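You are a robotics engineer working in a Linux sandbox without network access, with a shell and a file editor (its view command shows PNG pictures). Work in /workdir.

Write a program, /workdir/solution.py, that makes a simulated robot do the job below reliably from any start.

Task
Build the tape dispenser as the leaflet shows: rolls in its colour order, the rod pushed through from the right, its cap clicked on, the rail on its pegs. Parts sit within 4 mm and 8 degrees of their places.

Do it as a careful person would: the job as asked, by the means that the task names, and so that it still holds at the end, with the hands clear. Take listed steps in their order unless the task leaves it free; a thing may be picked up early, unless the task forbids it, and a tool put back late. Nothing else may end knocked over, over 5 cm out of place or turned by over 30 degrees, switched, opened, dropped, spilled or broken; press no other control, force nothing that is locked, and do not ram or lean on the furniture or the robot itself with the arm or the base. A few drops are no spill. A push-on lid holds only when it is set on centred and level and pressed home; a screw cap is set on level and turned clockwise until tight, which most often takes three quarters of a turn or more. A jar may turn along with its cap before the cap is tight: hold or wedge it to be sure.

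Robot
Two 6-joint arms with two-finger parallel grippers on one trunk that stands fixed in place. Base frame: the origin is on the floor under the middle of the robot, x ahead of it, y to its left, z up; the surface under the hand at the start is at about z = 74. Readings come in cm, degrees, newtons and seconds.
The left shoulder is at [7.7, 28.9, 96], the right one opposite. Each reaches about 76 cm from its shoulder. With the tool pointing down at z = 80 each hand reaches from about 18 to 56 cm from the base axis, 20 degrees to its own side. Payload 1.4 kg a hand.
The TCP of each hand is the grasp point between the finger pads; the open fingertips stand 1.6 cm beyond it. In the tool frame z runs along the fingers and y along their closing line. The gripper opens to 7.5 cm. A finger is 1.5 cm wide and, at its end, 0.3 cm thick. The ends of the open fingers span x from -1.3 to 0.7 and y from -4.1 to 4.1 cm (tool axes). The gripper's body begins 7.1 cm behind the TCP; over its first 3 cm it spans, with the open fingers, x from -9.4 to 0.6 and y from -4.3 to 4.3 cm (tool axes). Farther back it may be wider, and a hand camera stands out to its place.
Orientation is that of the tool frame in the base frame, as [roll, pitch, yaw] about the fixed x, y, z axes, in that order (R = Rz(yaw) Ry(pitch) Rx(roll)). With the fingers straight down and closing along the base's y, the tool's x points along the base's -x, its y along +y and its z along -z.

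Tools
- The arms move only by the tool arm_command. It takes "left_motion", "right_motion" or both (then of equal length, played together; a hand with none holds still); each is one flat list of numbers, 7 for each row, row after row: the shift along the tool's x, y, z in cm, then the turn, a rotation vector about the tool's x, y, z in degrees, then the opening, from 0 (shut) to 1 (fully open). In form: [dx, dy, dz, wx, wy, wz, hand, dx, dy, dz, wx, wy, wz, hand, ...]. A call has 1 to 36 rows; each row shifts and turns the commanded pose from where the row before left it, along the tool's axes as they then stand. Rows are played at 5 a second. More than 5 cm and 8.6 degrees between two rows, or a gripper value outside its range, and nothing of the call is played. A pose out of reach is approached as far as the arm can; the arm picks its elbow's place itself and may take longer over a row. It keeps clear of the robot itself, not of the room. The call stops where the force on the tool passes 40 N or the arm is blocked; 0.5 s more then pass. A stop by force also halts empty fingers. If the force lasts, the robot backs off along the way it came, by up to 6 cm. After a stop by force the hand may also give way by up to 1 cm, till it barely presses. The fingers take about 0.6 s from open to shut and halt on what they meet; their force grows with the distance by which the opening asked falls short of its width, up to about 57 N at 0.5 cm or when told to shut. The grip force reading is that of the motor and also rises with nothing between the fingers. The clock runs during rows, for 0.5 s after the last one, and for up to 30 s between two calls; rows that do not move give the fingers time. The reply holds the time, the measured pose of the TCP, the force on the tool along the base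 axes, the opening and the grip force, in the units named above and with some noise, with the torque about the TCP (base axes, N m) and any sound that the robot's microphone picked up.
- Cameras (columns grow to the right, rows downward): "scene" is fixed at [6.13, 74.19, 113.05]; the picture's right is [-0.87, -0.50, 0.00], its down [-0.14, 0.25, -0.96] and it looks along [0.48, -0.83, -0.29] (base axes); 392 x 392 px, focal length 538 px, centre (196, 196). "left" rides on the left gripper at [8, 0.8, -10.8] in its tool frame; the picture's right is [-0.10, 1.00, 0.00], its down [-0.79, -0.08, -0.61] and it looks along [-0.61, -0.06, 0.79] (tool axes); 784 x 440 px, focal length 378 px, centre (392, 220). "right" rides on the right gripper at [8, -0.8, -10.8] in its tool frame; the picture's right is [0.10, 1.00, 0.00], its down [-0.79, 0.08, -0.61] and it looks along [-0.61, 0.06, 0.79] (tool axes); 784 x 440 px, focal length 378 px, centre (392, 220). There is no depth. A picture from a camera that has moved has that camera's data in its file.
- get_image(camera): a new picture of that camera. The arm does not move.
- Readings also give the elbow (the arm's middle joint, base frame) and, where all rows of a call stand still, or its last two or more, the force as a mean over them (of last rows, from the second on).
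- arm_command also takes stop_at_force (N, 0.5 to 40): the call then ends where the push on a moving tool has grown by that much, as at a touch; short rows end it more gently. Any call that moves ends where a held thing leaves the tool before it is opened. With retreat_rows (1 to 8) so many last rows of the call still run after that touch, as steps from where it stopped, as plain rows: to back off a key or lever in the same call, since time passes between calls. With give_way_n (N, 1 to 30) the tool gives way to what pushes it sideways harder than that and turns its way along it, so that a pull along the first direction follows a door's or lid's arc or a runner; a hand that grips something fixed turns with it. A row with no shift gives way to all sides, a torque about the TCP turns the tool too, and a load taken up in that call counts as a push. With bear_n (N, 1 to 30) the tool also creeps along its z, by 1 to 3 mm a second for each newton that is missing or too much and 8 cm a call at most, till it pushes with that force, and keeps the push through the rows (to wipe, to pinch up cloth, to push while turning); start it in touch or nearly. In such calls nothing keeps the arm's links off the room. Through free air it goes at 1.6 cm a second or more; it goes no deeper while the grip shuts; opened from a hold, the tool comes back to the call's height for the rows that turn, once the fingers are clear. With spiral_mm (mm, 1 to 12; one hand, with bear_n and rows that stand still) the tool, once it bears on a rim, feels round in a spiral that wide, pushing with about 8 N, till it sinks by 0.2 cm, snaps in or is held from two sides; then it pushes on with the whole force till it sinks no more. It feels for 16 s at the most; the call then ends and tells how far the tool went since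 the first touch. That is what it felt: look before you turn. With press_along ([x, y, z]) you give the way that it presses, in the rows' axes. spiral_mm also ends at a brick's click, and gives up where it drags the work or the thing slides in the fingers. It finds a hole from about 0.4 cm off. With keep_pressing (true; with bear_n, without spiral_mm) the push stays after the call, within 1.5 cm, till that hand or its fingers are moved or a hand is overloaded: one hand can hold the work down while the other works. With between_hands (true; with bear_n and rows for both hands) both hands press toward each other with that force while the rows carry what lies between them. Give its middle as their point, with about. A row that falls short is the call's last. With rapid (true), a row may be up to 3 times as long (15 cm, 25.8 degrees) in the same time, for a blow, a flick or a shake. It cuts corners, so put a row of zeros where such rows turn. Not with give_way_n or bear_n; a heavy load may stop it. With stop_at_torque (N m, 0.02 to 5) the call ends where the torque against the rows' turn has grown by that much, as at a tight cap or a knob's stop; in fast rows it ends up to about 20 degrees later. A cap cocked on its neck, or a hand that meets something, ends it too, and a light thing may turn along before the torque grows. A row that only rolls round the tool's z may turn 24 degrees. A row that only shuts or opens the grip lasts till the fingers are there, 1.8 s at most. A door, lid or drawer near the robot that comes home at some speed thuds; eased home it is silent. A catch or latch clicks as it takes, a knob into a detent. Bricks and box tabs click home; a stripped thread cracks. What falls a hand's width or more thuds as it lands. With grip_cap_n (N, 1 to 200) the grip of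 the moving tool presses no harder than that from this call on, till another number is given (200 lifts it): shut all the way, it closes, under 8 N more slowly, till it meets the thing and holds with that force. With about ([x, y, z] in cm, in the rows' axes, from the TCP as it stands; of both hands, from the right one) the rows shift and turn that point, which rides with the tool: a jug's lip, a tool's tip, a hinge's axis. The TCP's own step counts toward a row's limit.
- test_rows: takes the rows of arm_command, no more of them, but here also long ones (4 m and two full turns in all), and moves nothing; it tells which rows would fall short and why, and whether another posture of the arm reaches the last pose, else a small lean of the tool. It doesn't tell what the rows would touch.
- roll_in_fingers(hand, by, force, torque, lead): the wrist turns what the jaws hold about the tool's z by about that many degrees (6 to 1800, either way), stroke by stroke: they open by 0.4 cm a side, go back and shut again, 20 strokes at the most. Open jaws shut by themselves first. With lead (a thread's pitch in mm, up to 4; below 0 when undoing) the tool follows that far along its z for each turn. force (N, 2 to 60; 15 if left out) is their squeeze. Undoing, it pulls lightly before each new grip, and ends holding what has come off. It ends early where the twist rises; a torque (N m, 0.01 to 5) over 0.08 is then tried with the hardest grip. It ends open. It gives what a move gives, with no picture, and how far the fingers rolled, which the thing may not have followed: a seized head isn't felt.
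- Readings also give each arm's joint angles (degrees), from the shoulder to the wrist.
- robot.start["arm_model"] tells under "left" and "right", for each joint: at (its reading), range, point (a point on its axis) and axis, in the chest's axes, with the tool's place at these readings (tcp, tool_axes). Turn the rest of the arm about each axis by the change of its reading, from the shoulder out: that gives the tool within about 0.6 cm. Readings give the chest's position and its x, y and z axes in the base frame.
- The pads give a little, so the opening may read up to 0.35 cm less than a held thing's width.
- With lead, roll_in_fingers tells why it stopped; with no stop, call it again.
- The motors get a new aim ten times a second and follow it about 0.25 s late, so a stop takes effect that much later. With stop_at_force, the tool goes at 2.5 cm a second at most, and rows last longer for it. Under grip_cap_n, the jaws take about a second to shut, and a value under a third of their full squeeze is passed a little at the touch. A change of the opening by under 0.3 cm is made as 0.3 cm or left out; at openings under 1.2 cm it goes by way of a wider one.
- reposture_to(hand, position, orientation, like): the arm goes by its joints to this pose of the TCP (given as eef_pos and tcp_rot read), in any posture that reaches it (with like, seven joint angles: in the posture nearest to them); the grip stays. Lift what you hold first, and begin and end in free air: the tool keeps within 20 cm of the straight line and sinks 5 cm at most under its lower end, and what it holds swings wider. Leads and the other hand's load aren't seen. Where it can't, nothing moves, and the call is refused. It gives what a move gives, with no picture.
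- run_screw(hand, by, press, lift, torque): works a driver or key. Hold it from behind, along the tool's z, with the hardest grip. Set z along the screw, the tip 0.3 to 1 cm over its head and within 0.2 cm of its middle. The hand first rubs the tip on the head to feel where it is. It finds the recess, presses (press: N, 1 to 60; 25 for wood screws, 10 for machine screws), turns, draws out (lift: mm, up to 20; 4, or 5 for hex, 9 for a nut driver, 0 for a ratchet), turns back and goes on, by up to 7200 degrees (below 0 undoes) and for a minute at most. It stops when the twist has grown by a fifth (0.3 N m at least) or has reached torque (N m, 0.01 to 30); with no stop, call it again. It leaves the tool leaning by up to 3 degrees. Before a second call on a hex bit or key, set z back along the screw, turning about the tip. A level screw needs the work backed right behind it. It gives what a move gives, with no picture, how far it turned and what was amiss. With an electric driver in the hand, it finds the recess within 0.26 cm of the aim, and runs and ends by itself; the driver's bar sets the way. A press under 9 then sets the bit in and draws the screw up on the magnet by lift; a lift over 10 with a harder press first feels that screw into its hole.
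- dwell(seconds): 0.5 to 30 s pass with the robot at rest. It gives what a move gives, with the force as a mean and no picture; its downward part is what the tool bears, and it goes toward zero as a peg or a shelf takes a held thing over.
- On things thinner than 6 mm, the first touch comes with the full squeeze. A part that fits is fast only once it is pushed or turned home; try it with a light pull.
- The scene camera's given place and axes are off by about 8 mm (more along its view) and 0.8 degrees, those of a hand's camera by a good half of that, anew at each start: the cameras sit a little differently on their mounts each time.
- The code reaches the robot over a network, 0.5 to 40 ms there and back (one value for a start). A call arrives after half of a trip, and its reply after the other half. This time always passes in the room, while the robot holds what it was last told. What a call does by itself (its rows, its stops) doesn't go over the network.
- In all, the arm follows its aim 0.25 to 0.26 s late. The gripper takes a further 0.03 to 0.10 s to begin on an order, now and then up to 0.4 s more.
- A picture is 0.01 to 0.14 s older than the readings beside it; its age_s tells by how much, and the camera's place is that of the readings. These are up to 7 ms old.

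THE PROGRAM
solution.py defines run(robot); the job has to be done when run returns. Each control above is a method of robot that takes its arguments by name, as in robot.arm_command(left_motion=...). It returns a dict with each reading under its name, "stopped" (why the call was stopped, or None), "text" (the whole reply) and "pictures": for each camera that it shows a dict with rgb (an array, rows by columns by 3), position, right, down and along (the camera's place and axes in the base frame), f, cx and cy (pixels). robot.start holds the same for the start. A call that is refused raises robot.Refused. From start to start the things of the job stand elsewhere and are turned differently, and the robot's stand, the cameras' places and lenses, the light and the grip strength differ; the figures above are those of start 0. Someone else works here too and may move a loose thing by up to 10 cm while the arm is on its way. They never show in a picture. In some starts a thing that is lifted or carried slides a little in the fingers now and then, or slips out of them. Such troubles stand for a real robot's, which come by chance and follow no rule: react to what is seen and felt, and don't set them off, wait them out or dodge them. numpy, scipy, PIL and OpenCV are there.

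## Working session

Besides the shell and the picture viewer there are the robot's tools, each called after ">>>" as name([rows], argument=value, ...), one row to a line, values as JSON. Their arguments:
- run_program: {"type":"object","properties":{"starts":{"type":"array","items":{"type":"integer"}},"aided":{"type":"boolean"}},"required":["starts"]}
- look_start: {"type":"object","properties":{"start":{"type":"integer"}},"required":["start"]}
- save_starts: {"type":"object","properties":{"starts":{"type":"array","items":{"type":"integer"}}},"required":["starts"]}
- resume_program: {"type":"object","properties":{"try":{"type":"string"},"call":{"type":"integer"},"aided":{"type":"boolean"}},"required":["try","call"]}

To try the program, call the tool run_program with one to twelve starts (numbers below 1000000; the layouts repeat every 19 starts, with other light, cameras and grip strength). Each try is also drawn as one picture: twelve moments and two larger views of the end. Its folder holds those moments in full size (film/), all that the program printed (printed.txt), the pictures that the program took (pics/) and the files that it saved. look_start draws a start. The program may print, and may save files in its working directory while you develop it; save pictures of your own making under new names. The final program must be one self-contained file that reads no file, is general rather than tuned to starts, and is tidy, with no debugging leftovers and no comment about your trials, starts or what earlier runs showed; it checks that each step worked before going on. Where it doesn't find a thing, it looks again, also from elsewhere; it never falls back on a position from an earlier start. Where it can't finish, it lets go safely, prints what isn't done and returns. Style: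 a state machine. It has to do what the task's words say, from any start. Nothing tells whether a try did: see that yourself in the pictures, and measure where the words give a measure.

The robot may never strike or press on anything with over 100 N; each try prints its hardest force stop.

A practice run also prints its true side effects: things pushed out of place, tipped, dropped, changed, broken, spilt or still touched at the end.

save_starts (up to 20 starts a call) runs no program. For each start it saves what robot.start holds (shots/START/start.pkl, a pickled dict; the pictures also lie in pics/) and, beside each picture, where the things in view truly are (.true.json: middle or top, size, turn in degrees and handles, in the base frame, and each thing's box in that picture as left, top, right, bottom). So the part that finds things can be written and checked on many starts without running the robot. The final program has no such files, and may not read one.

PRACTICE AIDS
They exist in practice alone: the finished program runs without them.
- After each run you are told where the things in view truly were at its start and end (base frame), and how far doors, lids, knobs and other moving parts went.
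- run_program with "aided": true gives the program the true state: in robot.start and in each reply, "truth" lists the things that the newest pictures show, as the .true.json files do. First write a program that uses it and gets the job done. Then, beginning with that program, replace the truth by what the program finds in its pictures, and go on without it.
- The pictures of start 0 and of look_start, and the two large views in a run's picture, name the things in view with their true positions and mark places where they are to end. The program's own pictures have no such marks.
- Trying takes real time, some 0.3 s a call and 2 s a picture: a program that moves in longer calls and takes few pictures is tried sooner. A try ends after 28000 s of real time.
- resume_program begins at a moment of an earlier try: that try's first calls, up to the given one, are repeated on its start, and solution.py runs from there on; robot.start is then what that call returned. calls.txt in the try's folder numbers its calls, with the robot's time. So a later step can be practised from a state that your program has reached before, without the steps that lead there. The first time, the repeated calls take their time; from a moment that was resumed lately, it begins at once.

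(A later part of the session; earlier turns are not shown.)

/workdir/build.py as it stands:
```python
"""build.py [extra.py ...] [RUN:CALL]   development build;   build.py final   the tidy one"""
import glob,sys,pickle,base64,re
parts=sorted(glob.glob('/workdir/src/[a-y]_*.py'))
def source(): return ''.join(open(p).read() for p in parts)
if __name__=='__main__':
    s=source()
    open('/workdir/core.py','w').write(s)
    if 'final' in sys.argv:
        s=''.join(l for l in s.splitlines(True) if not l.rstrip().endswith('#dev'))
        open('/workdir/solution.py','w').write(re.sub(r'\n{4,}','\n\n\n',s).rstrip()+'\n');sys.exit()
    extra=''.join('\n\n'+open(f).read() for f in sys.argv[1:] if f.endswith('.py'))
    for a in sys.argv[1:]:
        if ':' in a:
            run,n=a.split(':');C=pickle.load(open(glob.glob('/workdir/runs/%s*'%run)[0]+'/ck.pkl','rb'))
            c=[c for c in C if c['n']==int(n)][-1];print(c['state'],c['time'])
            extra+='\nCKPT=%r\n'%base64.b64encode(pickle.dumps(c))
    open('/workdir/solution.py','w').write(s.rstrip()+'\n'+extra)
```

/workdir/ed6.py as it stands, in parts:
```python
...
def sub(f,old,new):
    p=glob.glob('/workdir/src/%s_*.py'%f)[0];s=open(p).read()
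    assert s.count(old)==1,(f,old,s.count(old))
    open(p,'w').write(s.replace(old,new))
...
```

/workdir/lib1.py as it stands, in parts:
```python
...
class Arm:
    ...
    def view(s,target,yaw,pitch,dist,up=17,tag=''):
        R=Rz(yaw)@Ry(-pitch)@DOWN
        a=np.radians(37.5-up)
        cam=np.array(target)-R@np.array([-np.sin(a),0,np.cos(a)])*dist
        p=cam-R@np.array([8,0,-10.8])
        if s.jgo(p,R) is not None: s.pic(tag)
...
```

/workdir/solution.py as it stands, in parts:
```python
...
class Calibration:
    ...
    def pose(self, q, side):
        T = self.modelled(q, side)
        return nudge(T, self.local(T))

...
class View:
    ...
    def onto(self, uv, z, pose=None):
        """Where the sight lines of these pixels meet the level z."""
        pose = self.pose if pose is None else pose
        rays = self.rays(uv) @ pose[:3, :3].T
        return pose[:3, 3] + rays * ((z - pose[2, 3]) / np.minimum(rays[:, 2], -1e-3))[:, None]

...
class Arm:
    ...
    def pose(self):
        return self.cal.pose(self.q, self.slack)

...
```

```bash
cd /workdir; sed -n 1010,1500p solution.py
```

```text
    def strain(self, q):
        """How awkward a posture is: 0 when easy, about 1 near a limit."""
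        room = np.minimum(q - self.kin.limits[:, 0], self.kin.limits[:, 1] - q)
        return (np.maximum(1 - room / 20, 0) ** 2).sum() + max((55 - q[2]) / 37, 0) ** 2

    def solids(self, q=None, width=None):
        """The hand and the forearm."""
        q = self.q if q is None else q
        tool, points, axes = self.kin.chain(q)
        along = unit(points[3] - points[2])
        forearm = inverse(tool) @ frame(np.array([along, axes[2], cross(along, axes[2])]).T, points[3])
        pose = self.cal.pose(q, self.slack)
        return hand_solids(pose, self.width if width is None else width) + [(FOREARM, pose @ forearm)]

    def rows(self, path):
        numbers, before = [], self.aim
        for aim, opening in path:
            step = inverse(self.kin.forward(before)) @ self.kin.forward(aim)
            numbers += [*step[:3, 3], *np.degrees(rotvec(step[:3, :3])), min(max(opening / OPEN, 0), 1)]
            before = aim
        return [float(n) for n in numbers]

    def play(self, aims, opening=None, **options):
        opening = self.opening if opening is None else opening
        return send({self: [(aim, opening) for aim in aims]}, **options)

    def relax(self):
        """Takes the aim back to where the arm is, so that it presses on nothing."""
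        way = self.q + self.lag.at(0) - self.aim
        self.play([self.aim + s * way for s in np.linspace(0, 1, int(np.abs(way).sum() / 7) + 2)[1:]])

    def led(self, path):
        """Aims that run ahead of a joint path by as much as each joint trails, and the joints' last directions."""
        lead, aims = self.lag.lead(self.aim - self.q), []
        for before, q in zip([self.q, *path], path):
            lead = np.clip(lead + (q - before) / 0.08, -1, 1)
            aims.append(q + self.lag.at(lead))
        return aims, lead

    def follow(self, path, opening=None, free=True, **options):
        """Moves along a joint path and comes to rest. A move in free air teaches the lag."""
        start, (aims, lead) = self.q, self.led(path)
        stopped = self.play(aims + aims[-1:], opening, **options)
        way = np.abs(self.q - start).max()
        self.lag.doubt(min(0.01 + 0.015 * way, 0.4), min(0.005 + 0.003 * way, 0.06))
        if free and not stopped:
            if np.abs(self.aim - self.q).max() > HELD_UP:
                self.relax()
                raise Trouble("the %s hand has met something on its way" % self.hand)
            driven = ((path[-1] - np.array([start, *path])) * lead).max(0) > 0.7
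            self.lag.learn(lead * driven, self.aim - self.q, self.kin.jacobian(self.q))
            if not self.load and np.abs(self.lag.bias).max() > 2.5:   # more than any sag: a stop has put the aim off
                self.aim, self.lag.bias = self.aim - self.lag.bias, np.zeros(6)
        return stopped

    def swing(self, *goals, opening=None, speed=16.0):
        """Moves every joint evenly to its goal, from one posture to the next."""
        path = []
        for start, goal in zip((self.q, *goals), goals):
            poses = [self.kin.forward(start + s * (goal - start)) for s in np.linspace(0, 1, 7)]
            far, angle = 6 * np.max([apart(a, b) for a, b in zip(poses, poses[1:])], axis=0)
            path += [start + s * (goal - start) for s in eased(int(np.pi / 2 * max(far * 5 / speed, angle / 7)) + 2)]
        return self.follow(path, opening)

    def through(self, poses):
        """The joint path through poses, of which the first is about the present one."""
        path = [self.cal.joints(pose, self.slack) for pose in poses]
        if any(q is None for q in path):
            raise Trouble("a move is out of reach")
        return [q + (self.q - path[0]) * s for q, s in zip(path, np.linspace(1, 0, len(path)))][1:]

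    def line(self, goal, speed=4.0, opening=None, **options):
        return self.follow(self.through([self.pose, *between(self.pose, goal, speed)]), opening, **options)

    def reach(self, goal, tolerance):
        """Goes straight to a pose in free air, again if a load makes the hand fall short of it."""
        for _ in range(4):
            if apart(self.pose, goal)[0] > tolerance:
                self.line(goal)

    def arrive(self, goal, way=-1.5 * Z):
        """Comes to a pose along a way, with a run-up for every joint: only that makes the stop repeatable."""
        start, end = (self.cal.joints(pose) for pose in (shift(*-way) @ goal, goal))
        if start is None or end is None:
            raise Trouble("a move is out of reach")
        side = np.where(end - start > -0.2, 1, -1)
        run, end = side * np.maximum(np.abs(end - start), 1.0), self.cal.joints(goal, side)
        back = end - run - self.q
        path = [self.q + s * back for s in eased(int(np.abs(back).max() / 2) + 2)]
        return self.follow(path + [end - s * run for s in np.linspace(1, 0, 5)])

    def grip(self, opening, force=200):
        self.play([self.aim], opening, grip_cap_n=force)

    def picture(self):
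        view = View(self.robot.get_image(camera=self.hand)["pictures"][self.hand], self.gain)
        self.gain = view.gain
        if self.mount is None:
            self.find_mount(view)
        return view

    def find_mount(self, view):
        """Where the camera truly sits on the hand, from the outline of the open fingers."""
        view.pose = inverse(self.reading) @ view.given
        fit = Fit(finger_outline(self.width), np.eye(4), [0.45] * 3 + [0.4] * 3, [view])
        if fit.support > 0.8:
            self.mount = inverse(fit.pose) @ view.pose

    def look(self, free=True):
        """A picture with the camera's true pose. In free air it also teaches the calibration."""
        view, back = self.picture(), inverse(self.mount)
        view.stand(self.pose, self.mount, self.width)
        fix = grid_fix(view, view.pose)
        if fix is not None:
            fix = self.whole_cells(view, fix)
        if fix is not None:
            view.stand(fix @ back, self.mount, self.width)
            view.fixed = True
            if free:
                self.cal.learn(self.q, self.slack, view.tool)
            self.cal.pin(self.q, self.slack, view.tool)
        return view

    def whole_cells(self, view, fix):
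        """Settles which grid cells are in view, by the calibration and by the board's rims."""
        cells = [None, None]
        for _ in range(2 if self.cal.anchor is not None else 0):
            steps = [range(-2, 3) if cell is None else [cell] for cell in cells]
            options = [shift(GRID * i, GRID * j) @ fix for i, j in itertools.product(*steps)]
            misfit = self.cal.misfit(self.q, self.slack, [T @ inverse(self.mount) for T in options])
            best, second = np.sort([*misfit, np.inf])[:2]
            if best < self.cal.GATE and second > 2 * best + 10:
                return options[misfit.argmin()]
            cells = edge_cells(view, fix)
        cells = edge_cells(view, fix)
        return None if None in cells else shift(GRID * cells[0], GRID * cells[1]) @ fix


class Push:
    """A hand that bears along a line through a point of its tool, with the give of its joints made up for."""

    def __init__(self, arm, origin, point, way):
        self.arm, self.origin, self.point, self.way = arm, origin, np.asarray(point, float), way
        self.force, self.trim = 0.0, np.zeros(6)

    @property
    def depth(self):
        """How far the hand has come beyond its origin."""
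        return self.way @ (apply(self.arm.pose, self.point) - apply(self.origin, self.point)) - FLEX * self.force

    def posture(self, depth):
        q = self.arm.cal.joints(shift(*(depth + FLEX * self.force) * self.way) @ self.origin, self.arm.slack)
        if q is None:
            raise Trouble("a push is out of reach")
        return q

    def give(self, q):
        """The degrees by which each joint gives under one newton."""
        way = self.way @ self.arm.cal.robot[:3, :3]
        lever = self.arm.kin.forward(q)[:3, :3] @ self.point
        return np.degrees(np.degrees(np.r_[way, cross(lever, way)] @ self.arm.kin.jacobian(q)) / 100 / STIFFNESS)

    def path(self, depth):
        """Rows toward a depth, which also take out what the hand is off its line."""
        arm, q = self.arm, self.posture(depth)
        self.trim = 0.8 * self.trim + 0.6 * (self.posture(self.depth) - arm.q)
        goal = q + arm.lag.at(0) + self.force * self.give(q) + self.trim
        return [(arm.aim + s * (goal - arm.aim), arm.opening) for s in (1 / 3, 2 / 3, 1)]


class Weight(Push):
    """A push that holds a thing down; how deep the hand is tells nothing about the work."""

    depth = 0.0


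class Press:
    """One hand drives along its line while the other, if there is one, stands its ground against it."""

    def __init__(self, driver, anvil=None, balance=0.0):
        self.driver, self.anvil, self.balance = driver, anvil, balance
        self.snapped, self.force, self.short = False, 0.0, 0.0

    @property
    def backed(self):
        return self.anvil.depth if self.anvil else 0.0

    def step(self, depth):
        paths = {self.driver.arm: self.driver.path(depth)}
        if self.anvil:
            self.anvil.force = self.driver.force + self.balance
            paths[self.anvil.arm] = self.anvil.path(0)
        stopped, leeway = send(paths), 4 + self.driver.force / 4
        self.balance = np.clip(self.balance - 1.6 * self.backed, -leeway, leeway)
        self.snapped |= any(sound in self.driver.arm.reply["text"] for sound in ("snap", "click"))
        if stopped:
            self.driver.force = self.balance = 0.0
        return stopped

    def close(self, depth, rate, most, known=0.0):
        """Presses on to a depth, a snap or the most force, then eases off; keeps that force and the shortfall.

        The force grows by up to that rate in each step in which the hand falls behind, and faster
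        while it is under one that is known to be needed.
        """
        driver = self.driver
        for _ in range(100):
            before = driver.depth
            if self.step(min(before + 0.8, depth + 0.3 - self.backed)):
                break
            if driver.depth + self.backed > depth or self.snapped or driver.force > most:
                break
            gain = max(rate, (known - driver.force) / 2)
            driver.force = max(driver.force + gain * max(1 - (driver.depth - before) / 0.6, -1.5), 0)
        reached, balance = driver.depth, self.balance
        self.force, self.short = driver.force, depth - reached - self.backed
        for share in np.linspace(1, 0, int(self.force / 5) + 2)[1:]:
            driver.force, self.balance = share * self.force, share * balance
            if self.step(reached):
                break
        for push in filter(None, (driver, self.anvil)):
            push.arm.lag.doubt(0.5)


# ---------------------------------------------------------------- finding things

CELL = 0.5
PRINTED_HUES = {"pink": 67, "yellow": 329, "green": 266, "blue": 183, "purple": 106}


def occupancy(views, points, colour):
    """For each point: it has that colour in the pictures that see it, and none shows the mat behind it."""
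    total, count, empty = np.zeros((3, len(points)), np.float32)
    for view in views:
        uv, eye = view.project(points), view.pose[:3, 3]
        seen = sample(view.clear(), uv) * ((points - eye) @ view.pose[:3, 2] > 3)
        behind = eye + (points - eye) * eye[2] / np.maximum(eye[2] - points[:, 2:], 0.1)
        like_table = (colour == "wood") & (np.abs(behind[:, :2]) > BOARD).any(1)
        total += seen * view.likeness(colour, uv) * (1 - 0.4 * like_table)
        empty = np.maximum(empty, seen * view.likeness("mat", uv))
        count += seen
    return total / np.maximum(count, 1) * (1 - empty)


def template(shape, rest):
    """Weighted probes (point, colour, weight) inside and round a shape that lies in a resting pose."""
    probes = []
    for solid, colour in zip(shape.solids, shape.colours):
        points = apply(rest, solid.points)
        low, high = points.min(0), points.max(0)
        counts = np.clip((high - low) / 0.7, 1, np.clip((high - low) / 1.5, 2, 7)).astype(int)
        xs, ys, zs = (np.linspace(a, b, 2 * count + 1)[1::2] for a, b, count in zip(low, high, counts))
        inside = box(xs, ys, zs)
        inside[:, :2] += (inside[:, :2] - (low + high)[:2] / 2) * 0.1
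        zs = zs[len(zs) // 2:]
        around = np.vstack([box((low[0] - 1, high[0] + 1), ys, zs), box(xs, (low[1] - 1, high[1] + 1), zs)])
        probes += [(p, colour, 1 / len(inside)) for p in inside] + [(p, colour, -0.8 / len(around)) for p in around]
    return probes


def candidates(views, shape, rest, yaws, count, taken, margin):
    """The likeliest poses of a shape that rests on the board or within a margin round it, best first."""
    xs, ys = (np.arange(-half + CELL, half, CELL) for half in BOARD + margin)
    plane, layers, pad = box(xs, ys, (0,)), {}, 30
    plane[:, 2] = ground(plane)
    probes = template(shape, rest)
    for point, colour, _ in probes:
        key = colour, round(point[2] / CELL)
        if key not in layers:
            layers[key] = np.pad(occupancy(views, plane + key[1] * CELL * Z, colour).reshape(len(xs), len(ys)), pad)
    scores = np.zeros((len(yaws), len(xs), len(ys)), np.float32)
    for score, yaw in zip(scores, yaws):
        cells = np.rint(apply(spin(Z, yaw), [p for p, _, _ in probes]) / CELL).astype(int)
        for (i, j, k), (_, colour, weight) in zip(cells + [pad, pad, 0], probes):
            score += weight / len(shape.colours) * layers[colour, k][i:i + len(xs), j:j + len(ys)]
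    best, found = scores.max(0), []
    for points in (apply(pose, solid.points) for solid, pose in taken):
        if points[:, 2].max() > rest[2, 3] + 0.2:
            footprint = np.rint((points[:, 1::-1] - (ys[0], xs[0])) / CELL).astype(np.int32)
            cv2.fillConvexPoly(best, cv2.convexHull(footprint), 0)
    while len(found) < count and best.max() > 0.15:
        i, j = np.unravel_index(best.argmax(), best.shape)
        found.append(frame(p=plane[i * len(ys) + j]) @ spin(Z, yaws[scores[:, i, j].argmax()]) @ rest)
        best[max(i - 3, 0):i + 4, max(j - 3, 0):j + 4] = 0
    return found


def leaflet_order(view):
    """The colours, left to right, that the leaflet's plan shows between the rod's red ends; None if unclear."""
    red = cv2.morphologyEx((view.map("red") * view.clear() > 0.5).astype(np.uint8), cv2.MORPH_OPEN, square(3))
    _, _, stats, centres = cv2.connectedComponentsWithStats(red)
    shades = Shades(view.raw, view.gain)
    shades, readings = np.dstack([shades.warm, shades.tint]), []
    for left, right in itertools.permutations(centres[1:][np.argsort(-stats[1:, 4])[:20]] + 0.5, 2):
        along = right - left
        across, middles = along[::-1] * [1, -1], (left + right) / 2 - CRADLES[:, None] / 19.9 * along
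        rightward = view.pose[:3, :2] @ along
        if -rightward[1] < max(50, 0.8 * np.linalg.norm(along)):
            continue
        paper = np.median(sample(shades, np.vstack([middles + k * across for k in (-0.4, -0.3, 0.3, 0.4)])), axis=0)
        warm, tint = (np.mean([sample(shades, middles + k * across) for k in (-0.05, 0, 0.05)], axis=0) - paper).T
        if np.hypot(warm, tint).min() > 0.15:
            hues = np.degrees(np.arctan2(tint, warm))
            readings += [(np.abs(wrap(hues - [PRINTED_HUES[colour] for colour in order])).max(), order)
                         for order in itertools.permutations(ROLL_COLOURS)]
    error, order = min(readings, default=(180, None))
    return order if error < 25 else None


# ---------------------------------------------------------------- the scene

# The leaflet leans back on a stand: its sheet, the room that it takes, and all the room in which it may stand.
SHEET = Shape("white", [apply(spin(Y, 25), box((0, 0.3), (-21, 21), (0, 29.7)))], outlined=[0], spacing=1.0)
STAND = Solid([(x + 0.47 * z, y, z) for x in (-0.5, 13) for y in (-21.5, 21.5) for z in (-0.3, 28)])
BEHIND = Solid([(x + 0.5 * z, y, z) for x in (19, 32) for y in (-32, 30) for z in (-1, 29)])
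BESIDE = [Solid(box((-17, 32), (side * 47, side * 75), (-1, 6))) for side in (1, -1)]
TRUNK = [Solid(box((-20, 13), (-45, 45), (60, 89))), Solid(box((-20, 10), (-45, 45), (89, 105)))]


def lowest(bodies):
    return min(apply(T, solid.points)[:, 2].min() for solid, T in bodies)


def highest(bodies):
    return max(apply(T, solid.points)[:, 2].max() for solid, T in bodies)


class Scene:
    """Both arms and what is known of the things round them."""

    def __init__(self, robot):
        self.left, self.right = self.arms = Arm(robot, "left"), Arm(robot, "right")
        self.racks, self.leaflet = [], (BEHIND, shift())
        self.base = Part("base", BASE, BASE_RESTS, guises=[spin(Z, 180)])
        rolled = [spin(Z, yaw) @ spin(Y, angle) for angle in (0, 15, 30) for yaw in (0, 180)][1:]
        self.rolls = [Part(colour + " roll", roll_shape(colour), ROLL_RESTS, rolled, rack=(2.4, 2.8, 1.3), laid=1)
                      for colour in ROLL_COLOURS]
        self.rod = Part("rod", ROD, ROD_RESTS, rack=(1.0, 8.0, 1.4), laid=1)
        self.cap = Part("cap", CAP, CAP_RESTS, guises=[spin(Z, a) for a in (90, 180, 270)], rack=(1.3, 1.3, 0.7))
        self.dividers = [Part("divider", DIVIDER, DIVIDER_RESTS, [spin(Z, 180)], rack=(3.2, 0.9, 0.95), laid=2)
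                         for _ in SLOTS]
        self.rail = Part("rail", RAIL, RAIL_RESTS, [spin(Z, 180)])
        for part in (*self.rolls, self.rod, self.cap):
            part.round = True
        self.parts = [self.base, *self.rolls, self.rod, self.cap, *self.dividers, self.rail]

    def other(self, arm):
        return self.right if arm is self.left else self.left

    def bodies(self, without=(), racks=True):
        """The solids of all parts whose place is known, and of the racks."""
        return [body for part in self.parts if part.pose is not None and part not in without
                for body in part.shape.at(part.pose)] + self.racks * racks

    def room(self, arm, q, width=None, load=None, alone=False, enough=2.0):
        """The clearance of an arm in a posture, with its load or with a given (part, hold)."""
        part, hold = load or (arm.load, arm.hold)
        *hand, forearm = arm.solids(q, width)
        hand += part.shape.at(arm.cal.pose(q, arm.slack) @ hold) if part else []
        fixed = [self.leaflet] + [(solid, shift()) for solid in BESIDE]
        points = np.vstack([apply(T, solid.points) for solid, T in hand])
        least = min(enough, (points[:, 2] - ground(points)).min())
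        least = clearance(hand + [forearm], self.bodies([part]) + fixed, least)
        if not alone:
            least = clearance(hand + [forearm], self.other(arm).solids(), least + 2) - 2
        return clearance(hand, [(solid, arm.cal.robot) for solid in TRUNK], least + 1.5) - 1.5

    def height(self, arm, q):
        """How far the fingers or their load are over the mat."""
        tool = arm.cal.pose(q, arm.slack)
        return lowest(finger_solids(tool, arm.width) + (arm.load.shape.at(tool @ arm.hold) if arm.load else []))

    def passable(self, arm, route, width, margin):
        """Whether the swings from posture to posture keep clear, and high except near their two ends."""
        ends = [(arm.kin.forward(q)[:3, 3], self.room(arm, q, width), self.height(arm, q))
                for q in (route[0], route[-1])]
        for a, b in zip(route, route[1:]):
            far, angle = apart(arm.kin.forward(a), arm.kin.forward(b))
            for s in np.linspace(0, 1, int(far / 1.5 + angle / 6) + 3)[1:]:
                q, need, high = a + s * (b - a), margin, 9.5
                for tip, room, height in ends:
                    away = arm.kin.forward(q)[:3, 3] - tip
                    need = min(need, room - 0.25 + 0.15 * np.linalg.norm(away))
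                    high = min(high, height - 2.5 + np.linalg.norm(away[:2]))
                if self.height(arm, q) < high or self.room(arm, q, width, enough=need + 0.1) < need:
                    return False
        return True

    def nearest(self, arm, pose):
        """A posture in free air at this pose, or as near to it as the arm reaches."""
        easy = apply(arm.cal.robot, (31, 26 * arm.side, 93))
        for s in np.linspace(0, 1, 11):
            q = arm.joints(frame(pose[:3, :3], pose[:3, 3] + s * (easy - pose[:3, 3])))
            if q is not None and self.room(arm, q) > 1.5:
                return q
        return None

    def travel(self, arm, goal, opening=None):
        """Swings an arm to a posture, over whatever is in the way."""
        if goal is None:
            raise Trouble("a pose is out of reach")
        width = max(arm.width, opening or 0)
        here, there = arm.pose, arm.cal.pose(goal, arm.slack)
        routes, detours = [[]], []
        for height in (10.5, 14, 18):
            up, over = (self.nearest(arm, shift(z=max(height - self.height(arm, q), 0)) @ T)
                        for q, T in ((arm.q, here), (goal, there)))
            routes += [[up], [over], [up, over]]
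            if up is not None and over is not None:
                halfway = shift(z=7) @ arm.cal.pose((up + over) / 2, arm.slack)
                detours += [[up, self.nearest(arm, pose), over] for pose in (halfway, self.parked(arm))]
        for margin, route in itertools.product((1.5, 0.8), routes + detours):
            if all(q is not None for q in route) and self.passable(arm, [arm.q, *route, goal], width, margin):
                stopped = arm.swing(*route, goal, opening=opening)
                if stopped:
                    raise Trouble("the %s arm was stopped on its way: %s" % (arm.hand, stopped))
                return
        raise Trouble("the %s arm has no clear way" % arm.hand)

    def parked(self, arm):
        return arm.cal.robot @ shift(27, 36 * arm.side, 96) @ tool_axes(-30 * arm.side)

    def park(self, arm):
        q = self.nearest(arm, self.parked(arm))
        if q is None or np.abs(q - arm.q).max() > 5:
            self.travel(arm, q)

    def watch(self, arm, target, yaw, pitch, distance, origin=None):
        """Brings a camera to where it sees a point of the base, or of another frame, clear of the fingers."""
        origin = self.base.pose if origin is None else origin
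        axes = (origin @ tool_axes(yaw, pitch))[:3, :3]
        eye = apply(origin, target) - distance * axes @ arm.mount[:3, :3] @ unit(np.array([0, -0.3, 1]))
        self.travel(arm, self.nearest(arm, frame(axes, eye - axes @ arm.mount[:3, 3])), None if arm.load else 0)

    def spot(self, x, y, yaw=0.0):
        """A pose on the mat, given by its place before the robot."""
        return flat(*apply(self.left.cal.robot, (x, y, 0))[:2], yaw)

    def look(self, arm, free=True):
        view = arm.look(free)
        view.fingers += self.other(arm).solids()
        return view

    def fit(self, part, expected, spread, views, pivot=(0, 0, 0)):
        spread = np.array(spread) * [1, 1, 1, 1, not part.round, 1]
        riders = [rider for rider in self.parts if rider.seat is not None and part is self.base]
        others = self.bodies([part, *riders])
        others += [body for rider in riders for body in rider.shape.at(expected @ rider.seat)]
        return Fit(part.shape, expected, spread, views, others, pivot)

    def book(self, part, pose):
        part.pose = pose
        if part.seat is not None:
            part.seat = inverse(self.base.pose) @ pose

    def set_base(self, pose):
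        self.base.pose = pose
        for part in self.parts:
            if part.seat is not None:
                part.pose = None if pose is None else pose @ part.seat

    def best_guise(self, part, guess, spread, views):
        return max((self.fit(part, guess @ guise, spread, views) for guise in part.guises),
                   key=lambda fit: (fit.support - 0.6) * fit.count if fit.support > 0.6 else fit.support - 0.6)

    def lost(self):
        return [part for part in self.parts if part.pose is None and part.seat is None]

    def search(self, views, least, margin):
        """Finds in these pictures the parts whose place is not known; each find explains what it hides.

        What can roll is also looked for within the margin round the board.
        """
        fresh = []
        for threshold in (0.75, 0.64, 0.6, least, least):
            for shape in dict.fromkeys(part.shape for part in self.lost()):
                fresh += self.search_shape(shape, views, threshold, margin)
                self.set_base(self.base.pose)
        for part in fresh:
            part.pose = self.fit(part, part.pose, np.array(part.spread) / 2, views).pose
        self.set_base(self.base.pose)
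        if self.leaflet[0] is BEHIND and clearance(self.bodies(racks=False), [self.leaflet], 2) < 1.5:
            self.find_leaflet(views)

    def find_leaflet(self, views):
        """Measures where the leaflet stands, so that a hand can go close to it."""
        guesses = (flat(x, y, yaw, -0.5) for x, y, yaw in box((21, 24), (-8, -3, 2, 7), (-10, -3, 4, 11)))
        fits = (Fit(SHEET, guess, (1.2, 2, 0.1, 0, 0.5, 3), views) for guess in guesses)
        fit = max(fits, key=lambda fit: fit.evidence)
        if fit.sure:
```

```bash
cd /workdir; sed -n 1500,1852p solution.py
```

```text
        if fit.sure:
            self.leaflet = STAND, fit.pose

    def search_shape(self, shape, views, threshold, margin):
        missing = [part for part in self.lost() if part.shape is shape]
        found, finds, part = [], [], missing[0]
        for unusual, (rest, yaws, spread) in enumerate(part.rests):
            count = (2 if unusual else 6) + 2 * len(missing)
            for guess in candidates(views, shape, rest, yaws, count, self.bodies(racks=False), margin * part.round):
                fit = self.best_guise(part, guess, spread, views)
                found += [(fit.support - 0.08 * bool(unusual), fit.pose, spread)] * (fit.count > 50)
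        for support, pose, spread in sorted(found, key=lambda item: -item[0]):
            others = self.bodies([self.base] * int(pose[2, 3] > DECK + 1.2), racks=False)
            if missing and support > threshold and clearance(shape.at(pose), others, 0) > -0.25:
                finds.append(missing.pop())
                finds[-1].pose, finds[-1].spread, finds[-1].place = pose, spread, None
        return finds


# ---------------------------------------------------------------- handling parts

Grasp = collections.namedtuple("Grasp", "cost arm tool width opening")


def pinch(point, yaw, pitch, roll=0.0):
    """The tool's pose with the middle between its fingertips at a point."""
    return shift(*point) @ spin(Y, -roll) @ tool_axes(yaw, pitch) @ shift(z=-1.6)


def first(option):
    return option[0]


class Hands(Scene):
    """Taking, carrying and setting down."""

    def effort(self, grasp, pose):
        """How awkward it is to hold a part at this pose, and a little over it."""
        tool = pose @ grasp.tool
        postures = [grasp.arm.joints(shift(z=z) @ tool) for z in (0, 4) if tool[2, 2] < -0.5]
        return sum(map(grasp.arm.strain, postures)) if postures and all(q is not None for q in postures) else np.inf

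    def fits_round(self, grasp, pose):
        """Whether the open hand has room round a part that lies at this pose."""
        q = grasp.arm.joints(pose @ grasp.tool)
        return self.room(grasp.arm, q, grasp.opening, alone=True, enough=0.5) > 0.03

    def approaches(self, grasp, poses):
        """Those of the poses at which a hand can take a part like that, with their cost, the easiest first."""
        options = sorted(((self.effort(grasp, pose) + 4 * (1 - pose[2, 2]), pose) for pose in poses), key=first)
        return ((cost, pose) for cost, pose in options if cost < np.inf and self.fits_round(grasp, pose))

    def choose(self, part, grasps, goals):
        """The easiest grasp that serves where the part lies and at all the goals; failing one, it is laid down anew."""
        for arm in self.arms:
            if arm.load is part:
                return arm.grasp
        grasps = [grasp._replace(cost=grasp.cost + sum(self.effort(grasp, goal) for goal in goals)) for grasp in grasps]
        grasps = [grasp for grasp in grasps if grasp.cost < np.inf]
        for _ in range(3 if grasps else 0):
            options = [(cost + grasp.cost, pose, grasp)
                       for grasp in grasps for cost, pose in self.approaches(grasp, part.alike())]
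            if options:
                _, part.pose, grasp = min(options, key=first)
                return grasp
            spots = itertools.islice(self.handy_spots(part, grasps), 200 if part.round else 30)
            self.convey(part, self.handles(part), list(spots), 15)
        raise Trouble("no hand can take the %s as it lies" % part.name)

    def handy_spots(self, part, grasps):
        """Free spots, with their cost and the best first, at and round which one of the grasps can take the part."""
        spots = self.spots(part, range(27, 50, 2), range(-27, 40, 3), range(0, 360, 15))
        costs = [min(self.effort(grasp, spot) for grasp in grasps) + 0.02 * apart(spot, part.pose)[0] for spot in spots]
        for cost, spot in sorted(zip(costs, spots), key=first):
            about = [shift(*way) @ spot for way in box((-0.5, 0.5), (-0.5, 0.5), (0,))]
            if cost < np.inf and self.is_free(part, spot, 1.5) and all(
                    any(any(self.approaches(grasp, [pose])) for grasp in grasps) for pose in about):
                yield cost, spot

    def handles(self, part):
        """All the grasps by which a loose part can be moved about or tipped over."""
        def either_way(cost, point, yaw, pitches, width, opening):
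            return [Grasp(cost + abs(pitch) / 60, arm, pinch(point, yaw + turned, pitch), width, opening)
                    for arm in self.arms for turned in (0, 180) for pitch in pitches]

        if part is self.base:
            across = [grasp for y in CRADLES[1:4]
                      for grasp in either_way(abs(y) / 3, (AXIS_X, y, DECK + 0.45), 90, (0, 20, 35), 4.94, 6.6)]
            return across + either_way(1.5, (-0.4, 0, DECK + 0.45), 0, (0, 20, 35), 2.5, 3.0)
        if part is self.rail:
            return either_way(0, (0, 0, 0), 90, (-10, 10, 30), 1.4, 3.2)
        if part is self.rod:
            return either_way(0, (0, -3, -0.6), 90, (0, 20), 1.0, 3.0)
        if part is self.cap:
            return (either_way(0, (0, 0, -0.4), 90, (10,), 2.4, 4.0)
                    + either_way(0, (0, 0, 0), 90, (-40, 50, 90), 2.4, 4.0))
        if part in self.rolls:
            return (either_way(0, (0, 0, 1.35), 0, (0, 20, 40), 2.5, 4.2)
                    + either_way(0, (0, 0, 0), 90, (-40, 50, 90), 4.4, 6.2))
        return [grasp._replace(tool=spin(X, -90) @ grasp.tool) for pitch in (0, -15, 15)
                for grasp in either_way(0, (0, 0, abs(pitch) / 100 - 0.13), 90, (pitch,), 5.6, 7.2)]

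    def slid(self, part, fit, views):
        """Whether a long part fits better farther along its length, which its sides do not tell."""
        rivals = (self.fit(part, fit.pose @ shift(y=steps * PITCH), ALONG, views) for steps in (-3, -2, -1, 1, 2, 3))
        long = part in (self.base, self.rod, self.rail) and self.lies(part)
        return long and any(rival.evidence > fit.evidence + 10 for rival in rivals)

    def lies(self, part):
        return part.seat is None and all(arm.load is not part for arm in self.arms)

    def relocate(self, part, views, leeway=2.0):
        """Corrects the pose of a part that is within some leeway of where it was thought to be."""
        if part.seat is not None:
            self.track_base(views)
        adrift = not any(view.fixed for view in views)
        fit = self.fit(part, part.pose, np.hypot(part.spread, ADRIFT if adrift else 0), views)
        if fit.support < 0.5 and fit.count < 25:   # hidden, or all but
            return
        if fit.support < 0.5 or apart(part.pose, fit.pose)[0] > leeway + adrift or self.slid(part, fit, views):
            raise Trouble("the %s is not where it was" % part.name)
        if part is self.base:
            self.set_base(fit.pose)
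        self.book(part, fit.pose)

    def track_base(self, views):
        """Follows the base and the lean of its dividers, as far as these pictures show them."""
        def fit_all(spread):
            base = self.fit(self.base, self.base.pose, spread, views)
            return [base] + [self.fit_seat(part, views, base.pose if base.sure else None) for part in dividers]

        def evidence(fits):
            return sum(fit.evidence for fit in fits)

        dividers = [part for part in self.dividers if part.seat is not None]
        fits = fit_all(STILL)
        if fits[0].support < 0.75:
            moved = fit_all(self.base.spread)
            if moved[0].sure and evidence(moved) > evidence(fits) + 10:
                fits = moved
        if evidence(fits) < 0:
            raise Trouble("the base is not where it was")
        if fits[0].sure:
            self.set_base(fits[0].pose)
        for part, fit in zip(dividers, fits[1:]):
            if fit.sure:
                self.book(part, fit.pose)

    def seize(self, part, grasp, force):
        """Closes a hand on a part, from above and after a last look at it."""
        arm = grasp.arm
        top = max(highest(part.shape.at(part.pose)), 1.5)
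        rise = shift(z=top + 1.5 - lowest(finger_solids(part.pose @ grasp.tool, 0)))
        for _ in range(3):
            self.travel(arm, arm.joints(rise @ part.pose @ grasp.tool), grasp.opening)
            self.relocate(part, [self.look(arm)], 0.7 if self.lies(part) else 2.5)
            if apart(arm.pose, rise @ part.pose @ grasp.tool)[0] < 2:
                break
        return self.close_on(part, grasp, part.pose @ grasp.tool, rise, force)

    def close_on(self, part, grasp, tool, rise, force):
        arm = grasp.arm
        arm.arrive(rise @ tool)
        arm.line(tool, free=False)
        if arm.pose[2, 3] - tool[2, 3] > 0.45 or apart(tool, arm.pose)[0] > (0.5 if part.seat is None else 0.8):
            arm.line(rise @ tool)
            raise Trouble("the fingers did not get round the %s" % part.name)
        miss = difference(np.eye(4), inverse(tool) @ arm.pose) * [1, 0, 1, 0, 1, 0]
        arm.grip(0, force)
        arm.load, arm.hold, arm.grasp = part, inverse(grasp.tool @ nudge(np.eye(4), miss)), grasp
        self.check_grip(arm)
        arm.lag.doubt(0.5)
        return tool

    def take(self, part, grasp, force, lift):
        arm = grasp.arm
        if arm.load is part:
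            return
        if not self.other(arm).load:
            self.park(self.other(arm))
        tool = self.seize(part, grasp, force)
        arm.origin = part.pose
        arm.reach(shift(z=lift) @ tool, 0.5)
        self.check_grip(arm)

    def holds(self, arm):
        return -0.55 < arm.width - arm.grasp.width < 0.35

    def check_grip(self, arm):
        self.book(arm.load, arm.pose @ arm.hold)
        if not self.holds(arm):
            raise Trouble("the %s is not in the fingers" % arm.load.name)

    def let_go(self, arm, rise, opening=None):
        """Opens the fingers a little and draws the hand up."""
        self.book(arm.load, arm.pose @ arm.hold)
        arm.relax()
        arm.grip(opening or arm.grasp.opening)
        arm.lag.doubt(0.5)
        arm.load = None
        arm.line(shift(z=rise) @ arm.pose)

    def sight_load(self, arm, views):
        """Corrects how the load sits in the fingers."""
        axes = arm.hold[:3, :3].T ** 2
        spread = np.r_[axes @ (0.35, 0.12, 0.35), axes @ (2, 5, 2)]
        fit = self.fit(arm.load, arm.pose @ arm.hold, spread, views, inverse(arm.hold)[:3, 3])
        if fit.support < 0.5:
            raise Trouble("the %s does not show in the fingers" % arm.load.name)
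        arm.hold, arm.load.pose = inverse(arm.pose) @ fit.pose, fit.pose

    def poise(self, arm, goal, points, tolerance, way=-1.5 * Z, watcher=None):
        """Brings the load by eye to a pose, asked for anew after each look, until these points of it are right.

        Later corrections go only half the way, so that the hand does not chase the scatter of its looks.
        """
        def miss(aim):
            return np.abs((apply(inverse(aim) @ arm.pose @ arm.hold, points) - points) / tolerance).max()

        for attempt in range(8):
            self.check_grip(arm)
            views = [self.look(arm)] + ([self.look(watcher)] if watcher else [])
            self.sight_load(arm, views)
            self.track_base(views)
            if attempt and miss(goal()) < 1.1 + 0.07 * attempt ** 2:
                return
            aim = nudge(goal(), difference(goal(), arm.load.pose) * (0.5 if attempt > 1 else 0))
            for _ in range(6):
                arm.arrive(aim @ inverse(arm.hold), way)
                if miss(aim) < 0.9:
                    break
        raise Trouble("the %s cannot be held steady over its place" % arm.load.name)

    def guide(self, arm, seats, speed):
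        """Leads the load through poses on the base, and tells by how much it misses the last."""
        poses = [arm.pose] + [self.base.pose @ seat @ inverse(arm.hold) for seat in seats]
        steps = [step for a, b in zip(poses, poses[1:]) for step in between(a, b, speed)]
        arm.follow(arm.through(poses[:1] + steps), free=False)
        miss = difference(self.base.pose @ seats[-1], arm.pose @ arm.hold)
        return miss[:3]

    def fit_seat(self, part, views, base=None):
        """How a part sits near its place on the base."""
        expected = (self.base.pose if base is None else base) @ part.place
        if part in self.dividers:
            return self.fit(part, expected, LEAN, views, HINGE)
        return self.fit(part, expected, CRADLED if part in self.rolls else SEATED, views)

    def check_seat(self, part, place, views):
        """Looks whether a part sits in its place on the base, and books it as built in."""
        part.place = place
        self.track_base(views)
        fit = self.fit_seat(part, views)
        far, angle = apart(self.base.pose @ place, fit.pose)
        if fit.support < 0.5 or far > (0.6 if part in self.rolls else 0.45) or angle > 8:
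            raise Trouble("the %s does not sit in its place" % part.name)
        part.pose, part.seat = fit.pose, inverse(self.base.pose) @ fit.pose

    def carriage(self, part, grasp, start, goal):
        """The lowest clear way of a part to a goal on the mat, as a list of its poses."""
        arm, way, up = grasp.arm, goal[:3, 3] - start[:3, 3], start[:3, :3] @ goal[2, :3]
        tilt = unit(cross(up, Z)) * np.arccos(min(up[2], 1))
        short = wrap(yaw_of(goal @ inverse(frame(turn(tilt)) @ start)))
        for height, angle in itertools.product((2.2, 3.2, 4.8, 6.4, 9.2), (short, short - np.copysign(360, short))):
            count = int(max(np.linalg.norm(way) / 1.2, (abs(angle) + np.degrees(np.linalg.norm(tilt))) / 4)) + 4
            poses = [frame(turn(np.radians(s * angle) * Z) @ turn(s * tilt) @ start[:3, :3],
                           start[:3, 3] + s * way + height * Z) for s in np.linspace(0, 1, count)]
            path = [arm.joints(pose @ grasp.tool) for pose in poses]
            if all(q is not None for q in path) and np.abs(np.diff(path, axis=0)).max() < 15 and all(
                    self.room(arm, q, grasp.width, (part, inverse(grasp.tool)), True, 1.4) > 1.3 for q in path[::2]):
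                return poses
        return None

    def spots(self, part, xs, ys, yaws, rest=None):
        """Poses in which a part lies on the mat; what can roll stays away from the rim."""
        rest = frame((part.laid[0] if rest is None else rest)[:3, :3])
        rest[2, 3] = -lowest(part.shape.at(rest))
        poses = [self.spot(x, y, yaw) @ rest for x, y, yaw in itertools.product(xs, ys, yaws)]
        bounds = BOARD + 0.5 - 4 * part.round
        return [pose for pose in poses if (np.abs(apply(pose, part.shape.points)[:, :2]) < bounds).all()]

    def is_free(self, part, pose, gap):
        return clearance(part.shape.at(pose)[:2], self.bodies([part]) + [self.leaflet], gap) >= gap

    def free_spots(self, part, xs, ys, yaws, gap, rest=None):
        return [pose for pose in self.spots(part, xs, ys, yaws, rest) if self.is_free(part, pose, gap)]

    def put_down(self, arm):
        """Puts the load back where it was taken from, or else on a free spot."""
        part, grasp = arm.load, arm.grasp._replace(tool=inverse(arm.hold))
        spots = self.free_spots(part, range(26, 46, 4), range(-32, 33, 8), (yaw_of(part.pose),), 2)
        for pose in [arm.origin] * (arm.origin is not None) + spots:
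            reached = self.effort(grasp, pose) < np.inf
            if reached and (pose is arm.origin or self.fits_round(grasp, shift(z=0.2) @ pose)):
                with contextlib.suppress(Trouble):
                    self.travel(arm, arm.joints(shift(z=4) @ pose @ grasp.tool))
                    arm.arrive(shift(z=2) @ pose @ grasp.tool)
                    arm.line(pose @ grasp.tool, free=False)
                    return
        arm.line(shift(z=-self.height(arm, arm.q)) @ arm.pose, free=False, stop_at_force=20)

    def convey(self, part, grasps, goals, force):
        """Carries a part to the cheapest (cost, pose) goal, or to a stop from where another grasp gets there."""
        def stops():
            onward, lie = np.min([costs for costs, _ in ends], axis=0), min(itertools.chain(*starts), key=first)[1]
            xs = range(31 if part.round else 28, 46, 3)
            for pose in self.free_spots(part, xs, range(-30, 32, 4), range(0, 360, 30), 1.2, lie):
                there = efforts(pose)
                cramped = part.round and 6 - clearance(part.shape.at(pose), self.bodies([part]), 6)
                yield there + (there + onward).min() + 0.03 * apart(pose, goals[0][1])[0] + cramped, pose

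        def efforts(pose):
            return np.array([grasp.cost / 2 + self.effort(grasp, pose) for grasp in grasps])

        starts = [list(self.approaches(grasp, part.alike())) for grasp in grasps]
        ends = [(cost + efforts(pose), pose) for cost, pose in goals]
        for targets in (ends, stops()) if goals and any(starts) else ():
            options = [(before + cost + grasp.cost / 2 + part.round * apart(start, goal)[1] / 30, grasp, start, goal)
                       for costs, goal in targets for cost, grasp, ways in zip(costs, grasps, starts) if cost < np.inf
                       for before, start in ways]
            roomy = (option for option in sorted(options, key=first)[:800] if self.fits_round(option[1], option[3]))
            for _, grasp, start, goal in itertools.islice(roomy, 25):
                poses = self.carriage(part, grasp, start, goal)
                if poses:
                    part.pose = start
                    return self.carry(part, grasp, poses, goal, force)
        raise Trouble("there is no way to carry the %s" % part.name)

    def carry(self, part, grasp, poses, goal, force):
        """Carries a part in short stretches, so as to feel in time what it meets; then it is put back."""
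        arm, unloaded = grasp.arm, grasp.arm.lag.at(0)
        try:
            self.take(part, grasp, force, poses[0][2, 3] - part.pose[2, 3])
            path = arm.through([pose @ grasp.tool for pose in poses])
            for stretch in np.array_split(path, len(path) // 7 + 1):
                arm.follow(stretch)
                self.check_grip(arm)
            arm.reach(poses[-1] @ grasp.tool, 0.4)
        except Trouble:
            if arm.load and self.holds(arm):
                self.put_down(arm)
                self.let_go(arm, 4)
            raise
        arm.line(goal @ grasp.tool, free=False)
        arm.lag.bias = unloaded
        self.let_go(arm, 4)
        _, _, part.spread = min(part.rests[::-1], key=lambda rest: np.linalg.norm(np.abs(rest[0][2]) - np.abs(goal[2])))
        part.pose = goal
        self.relocate(part, [self.look(arm)])


# ---------------------------------------------------------------- the job
```

```bash
cd /workdir; python3 - <<'E'
from ed6 import sub
sub('c','''    ground = view.onto(np.c_[u[solid], v[solid]], 0, pose)
    ground = ground[np.linalg.norm(ground - pose[:3, 3], axis=1) < 3 * pose[2, 3]]
''','''    seen = view.onto(np.c_[u[solid], v[solid]], 0, pose)
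    seen = seen[np.linalg.norm(seen - pose[:3, 3], axis=1) < 3 * pose[2, 3]]
''')
sub('c','if len(ground) > 50','if len(seen) > 50')
sub('c','run = np.arange(ground[:, 1 - k].min(), ground[:, 1 - k].max(), 0.5)','run = np.arange(seen[:, 1 - k].min(), seen[:, 1 - k].max(), 0.5)')
sub('c','outer = np.sort(sign * ground[:, k])[-4]','outer = np.sort(sign * seen[:, k])[-4]')
E
python3 build.py final && python3 lint.py; grep -n "ground" solution.py; python3 -c "import solution"; cp solution.py final_087.py; md5sum solution.py
```

```text
unused local candidates score
undefined set() 2332 lines
349:def ground(points):
1188:    """One hand drives along its line while the other, if there is one, stands its ground against it."""
1275:    plane[:, 2] = ground(plane)
1372:        least = min(enough, (points[:, 2] - ground(points)).min())
c18569aac4d82a2b65b33afa0449d14e  solution.py
```

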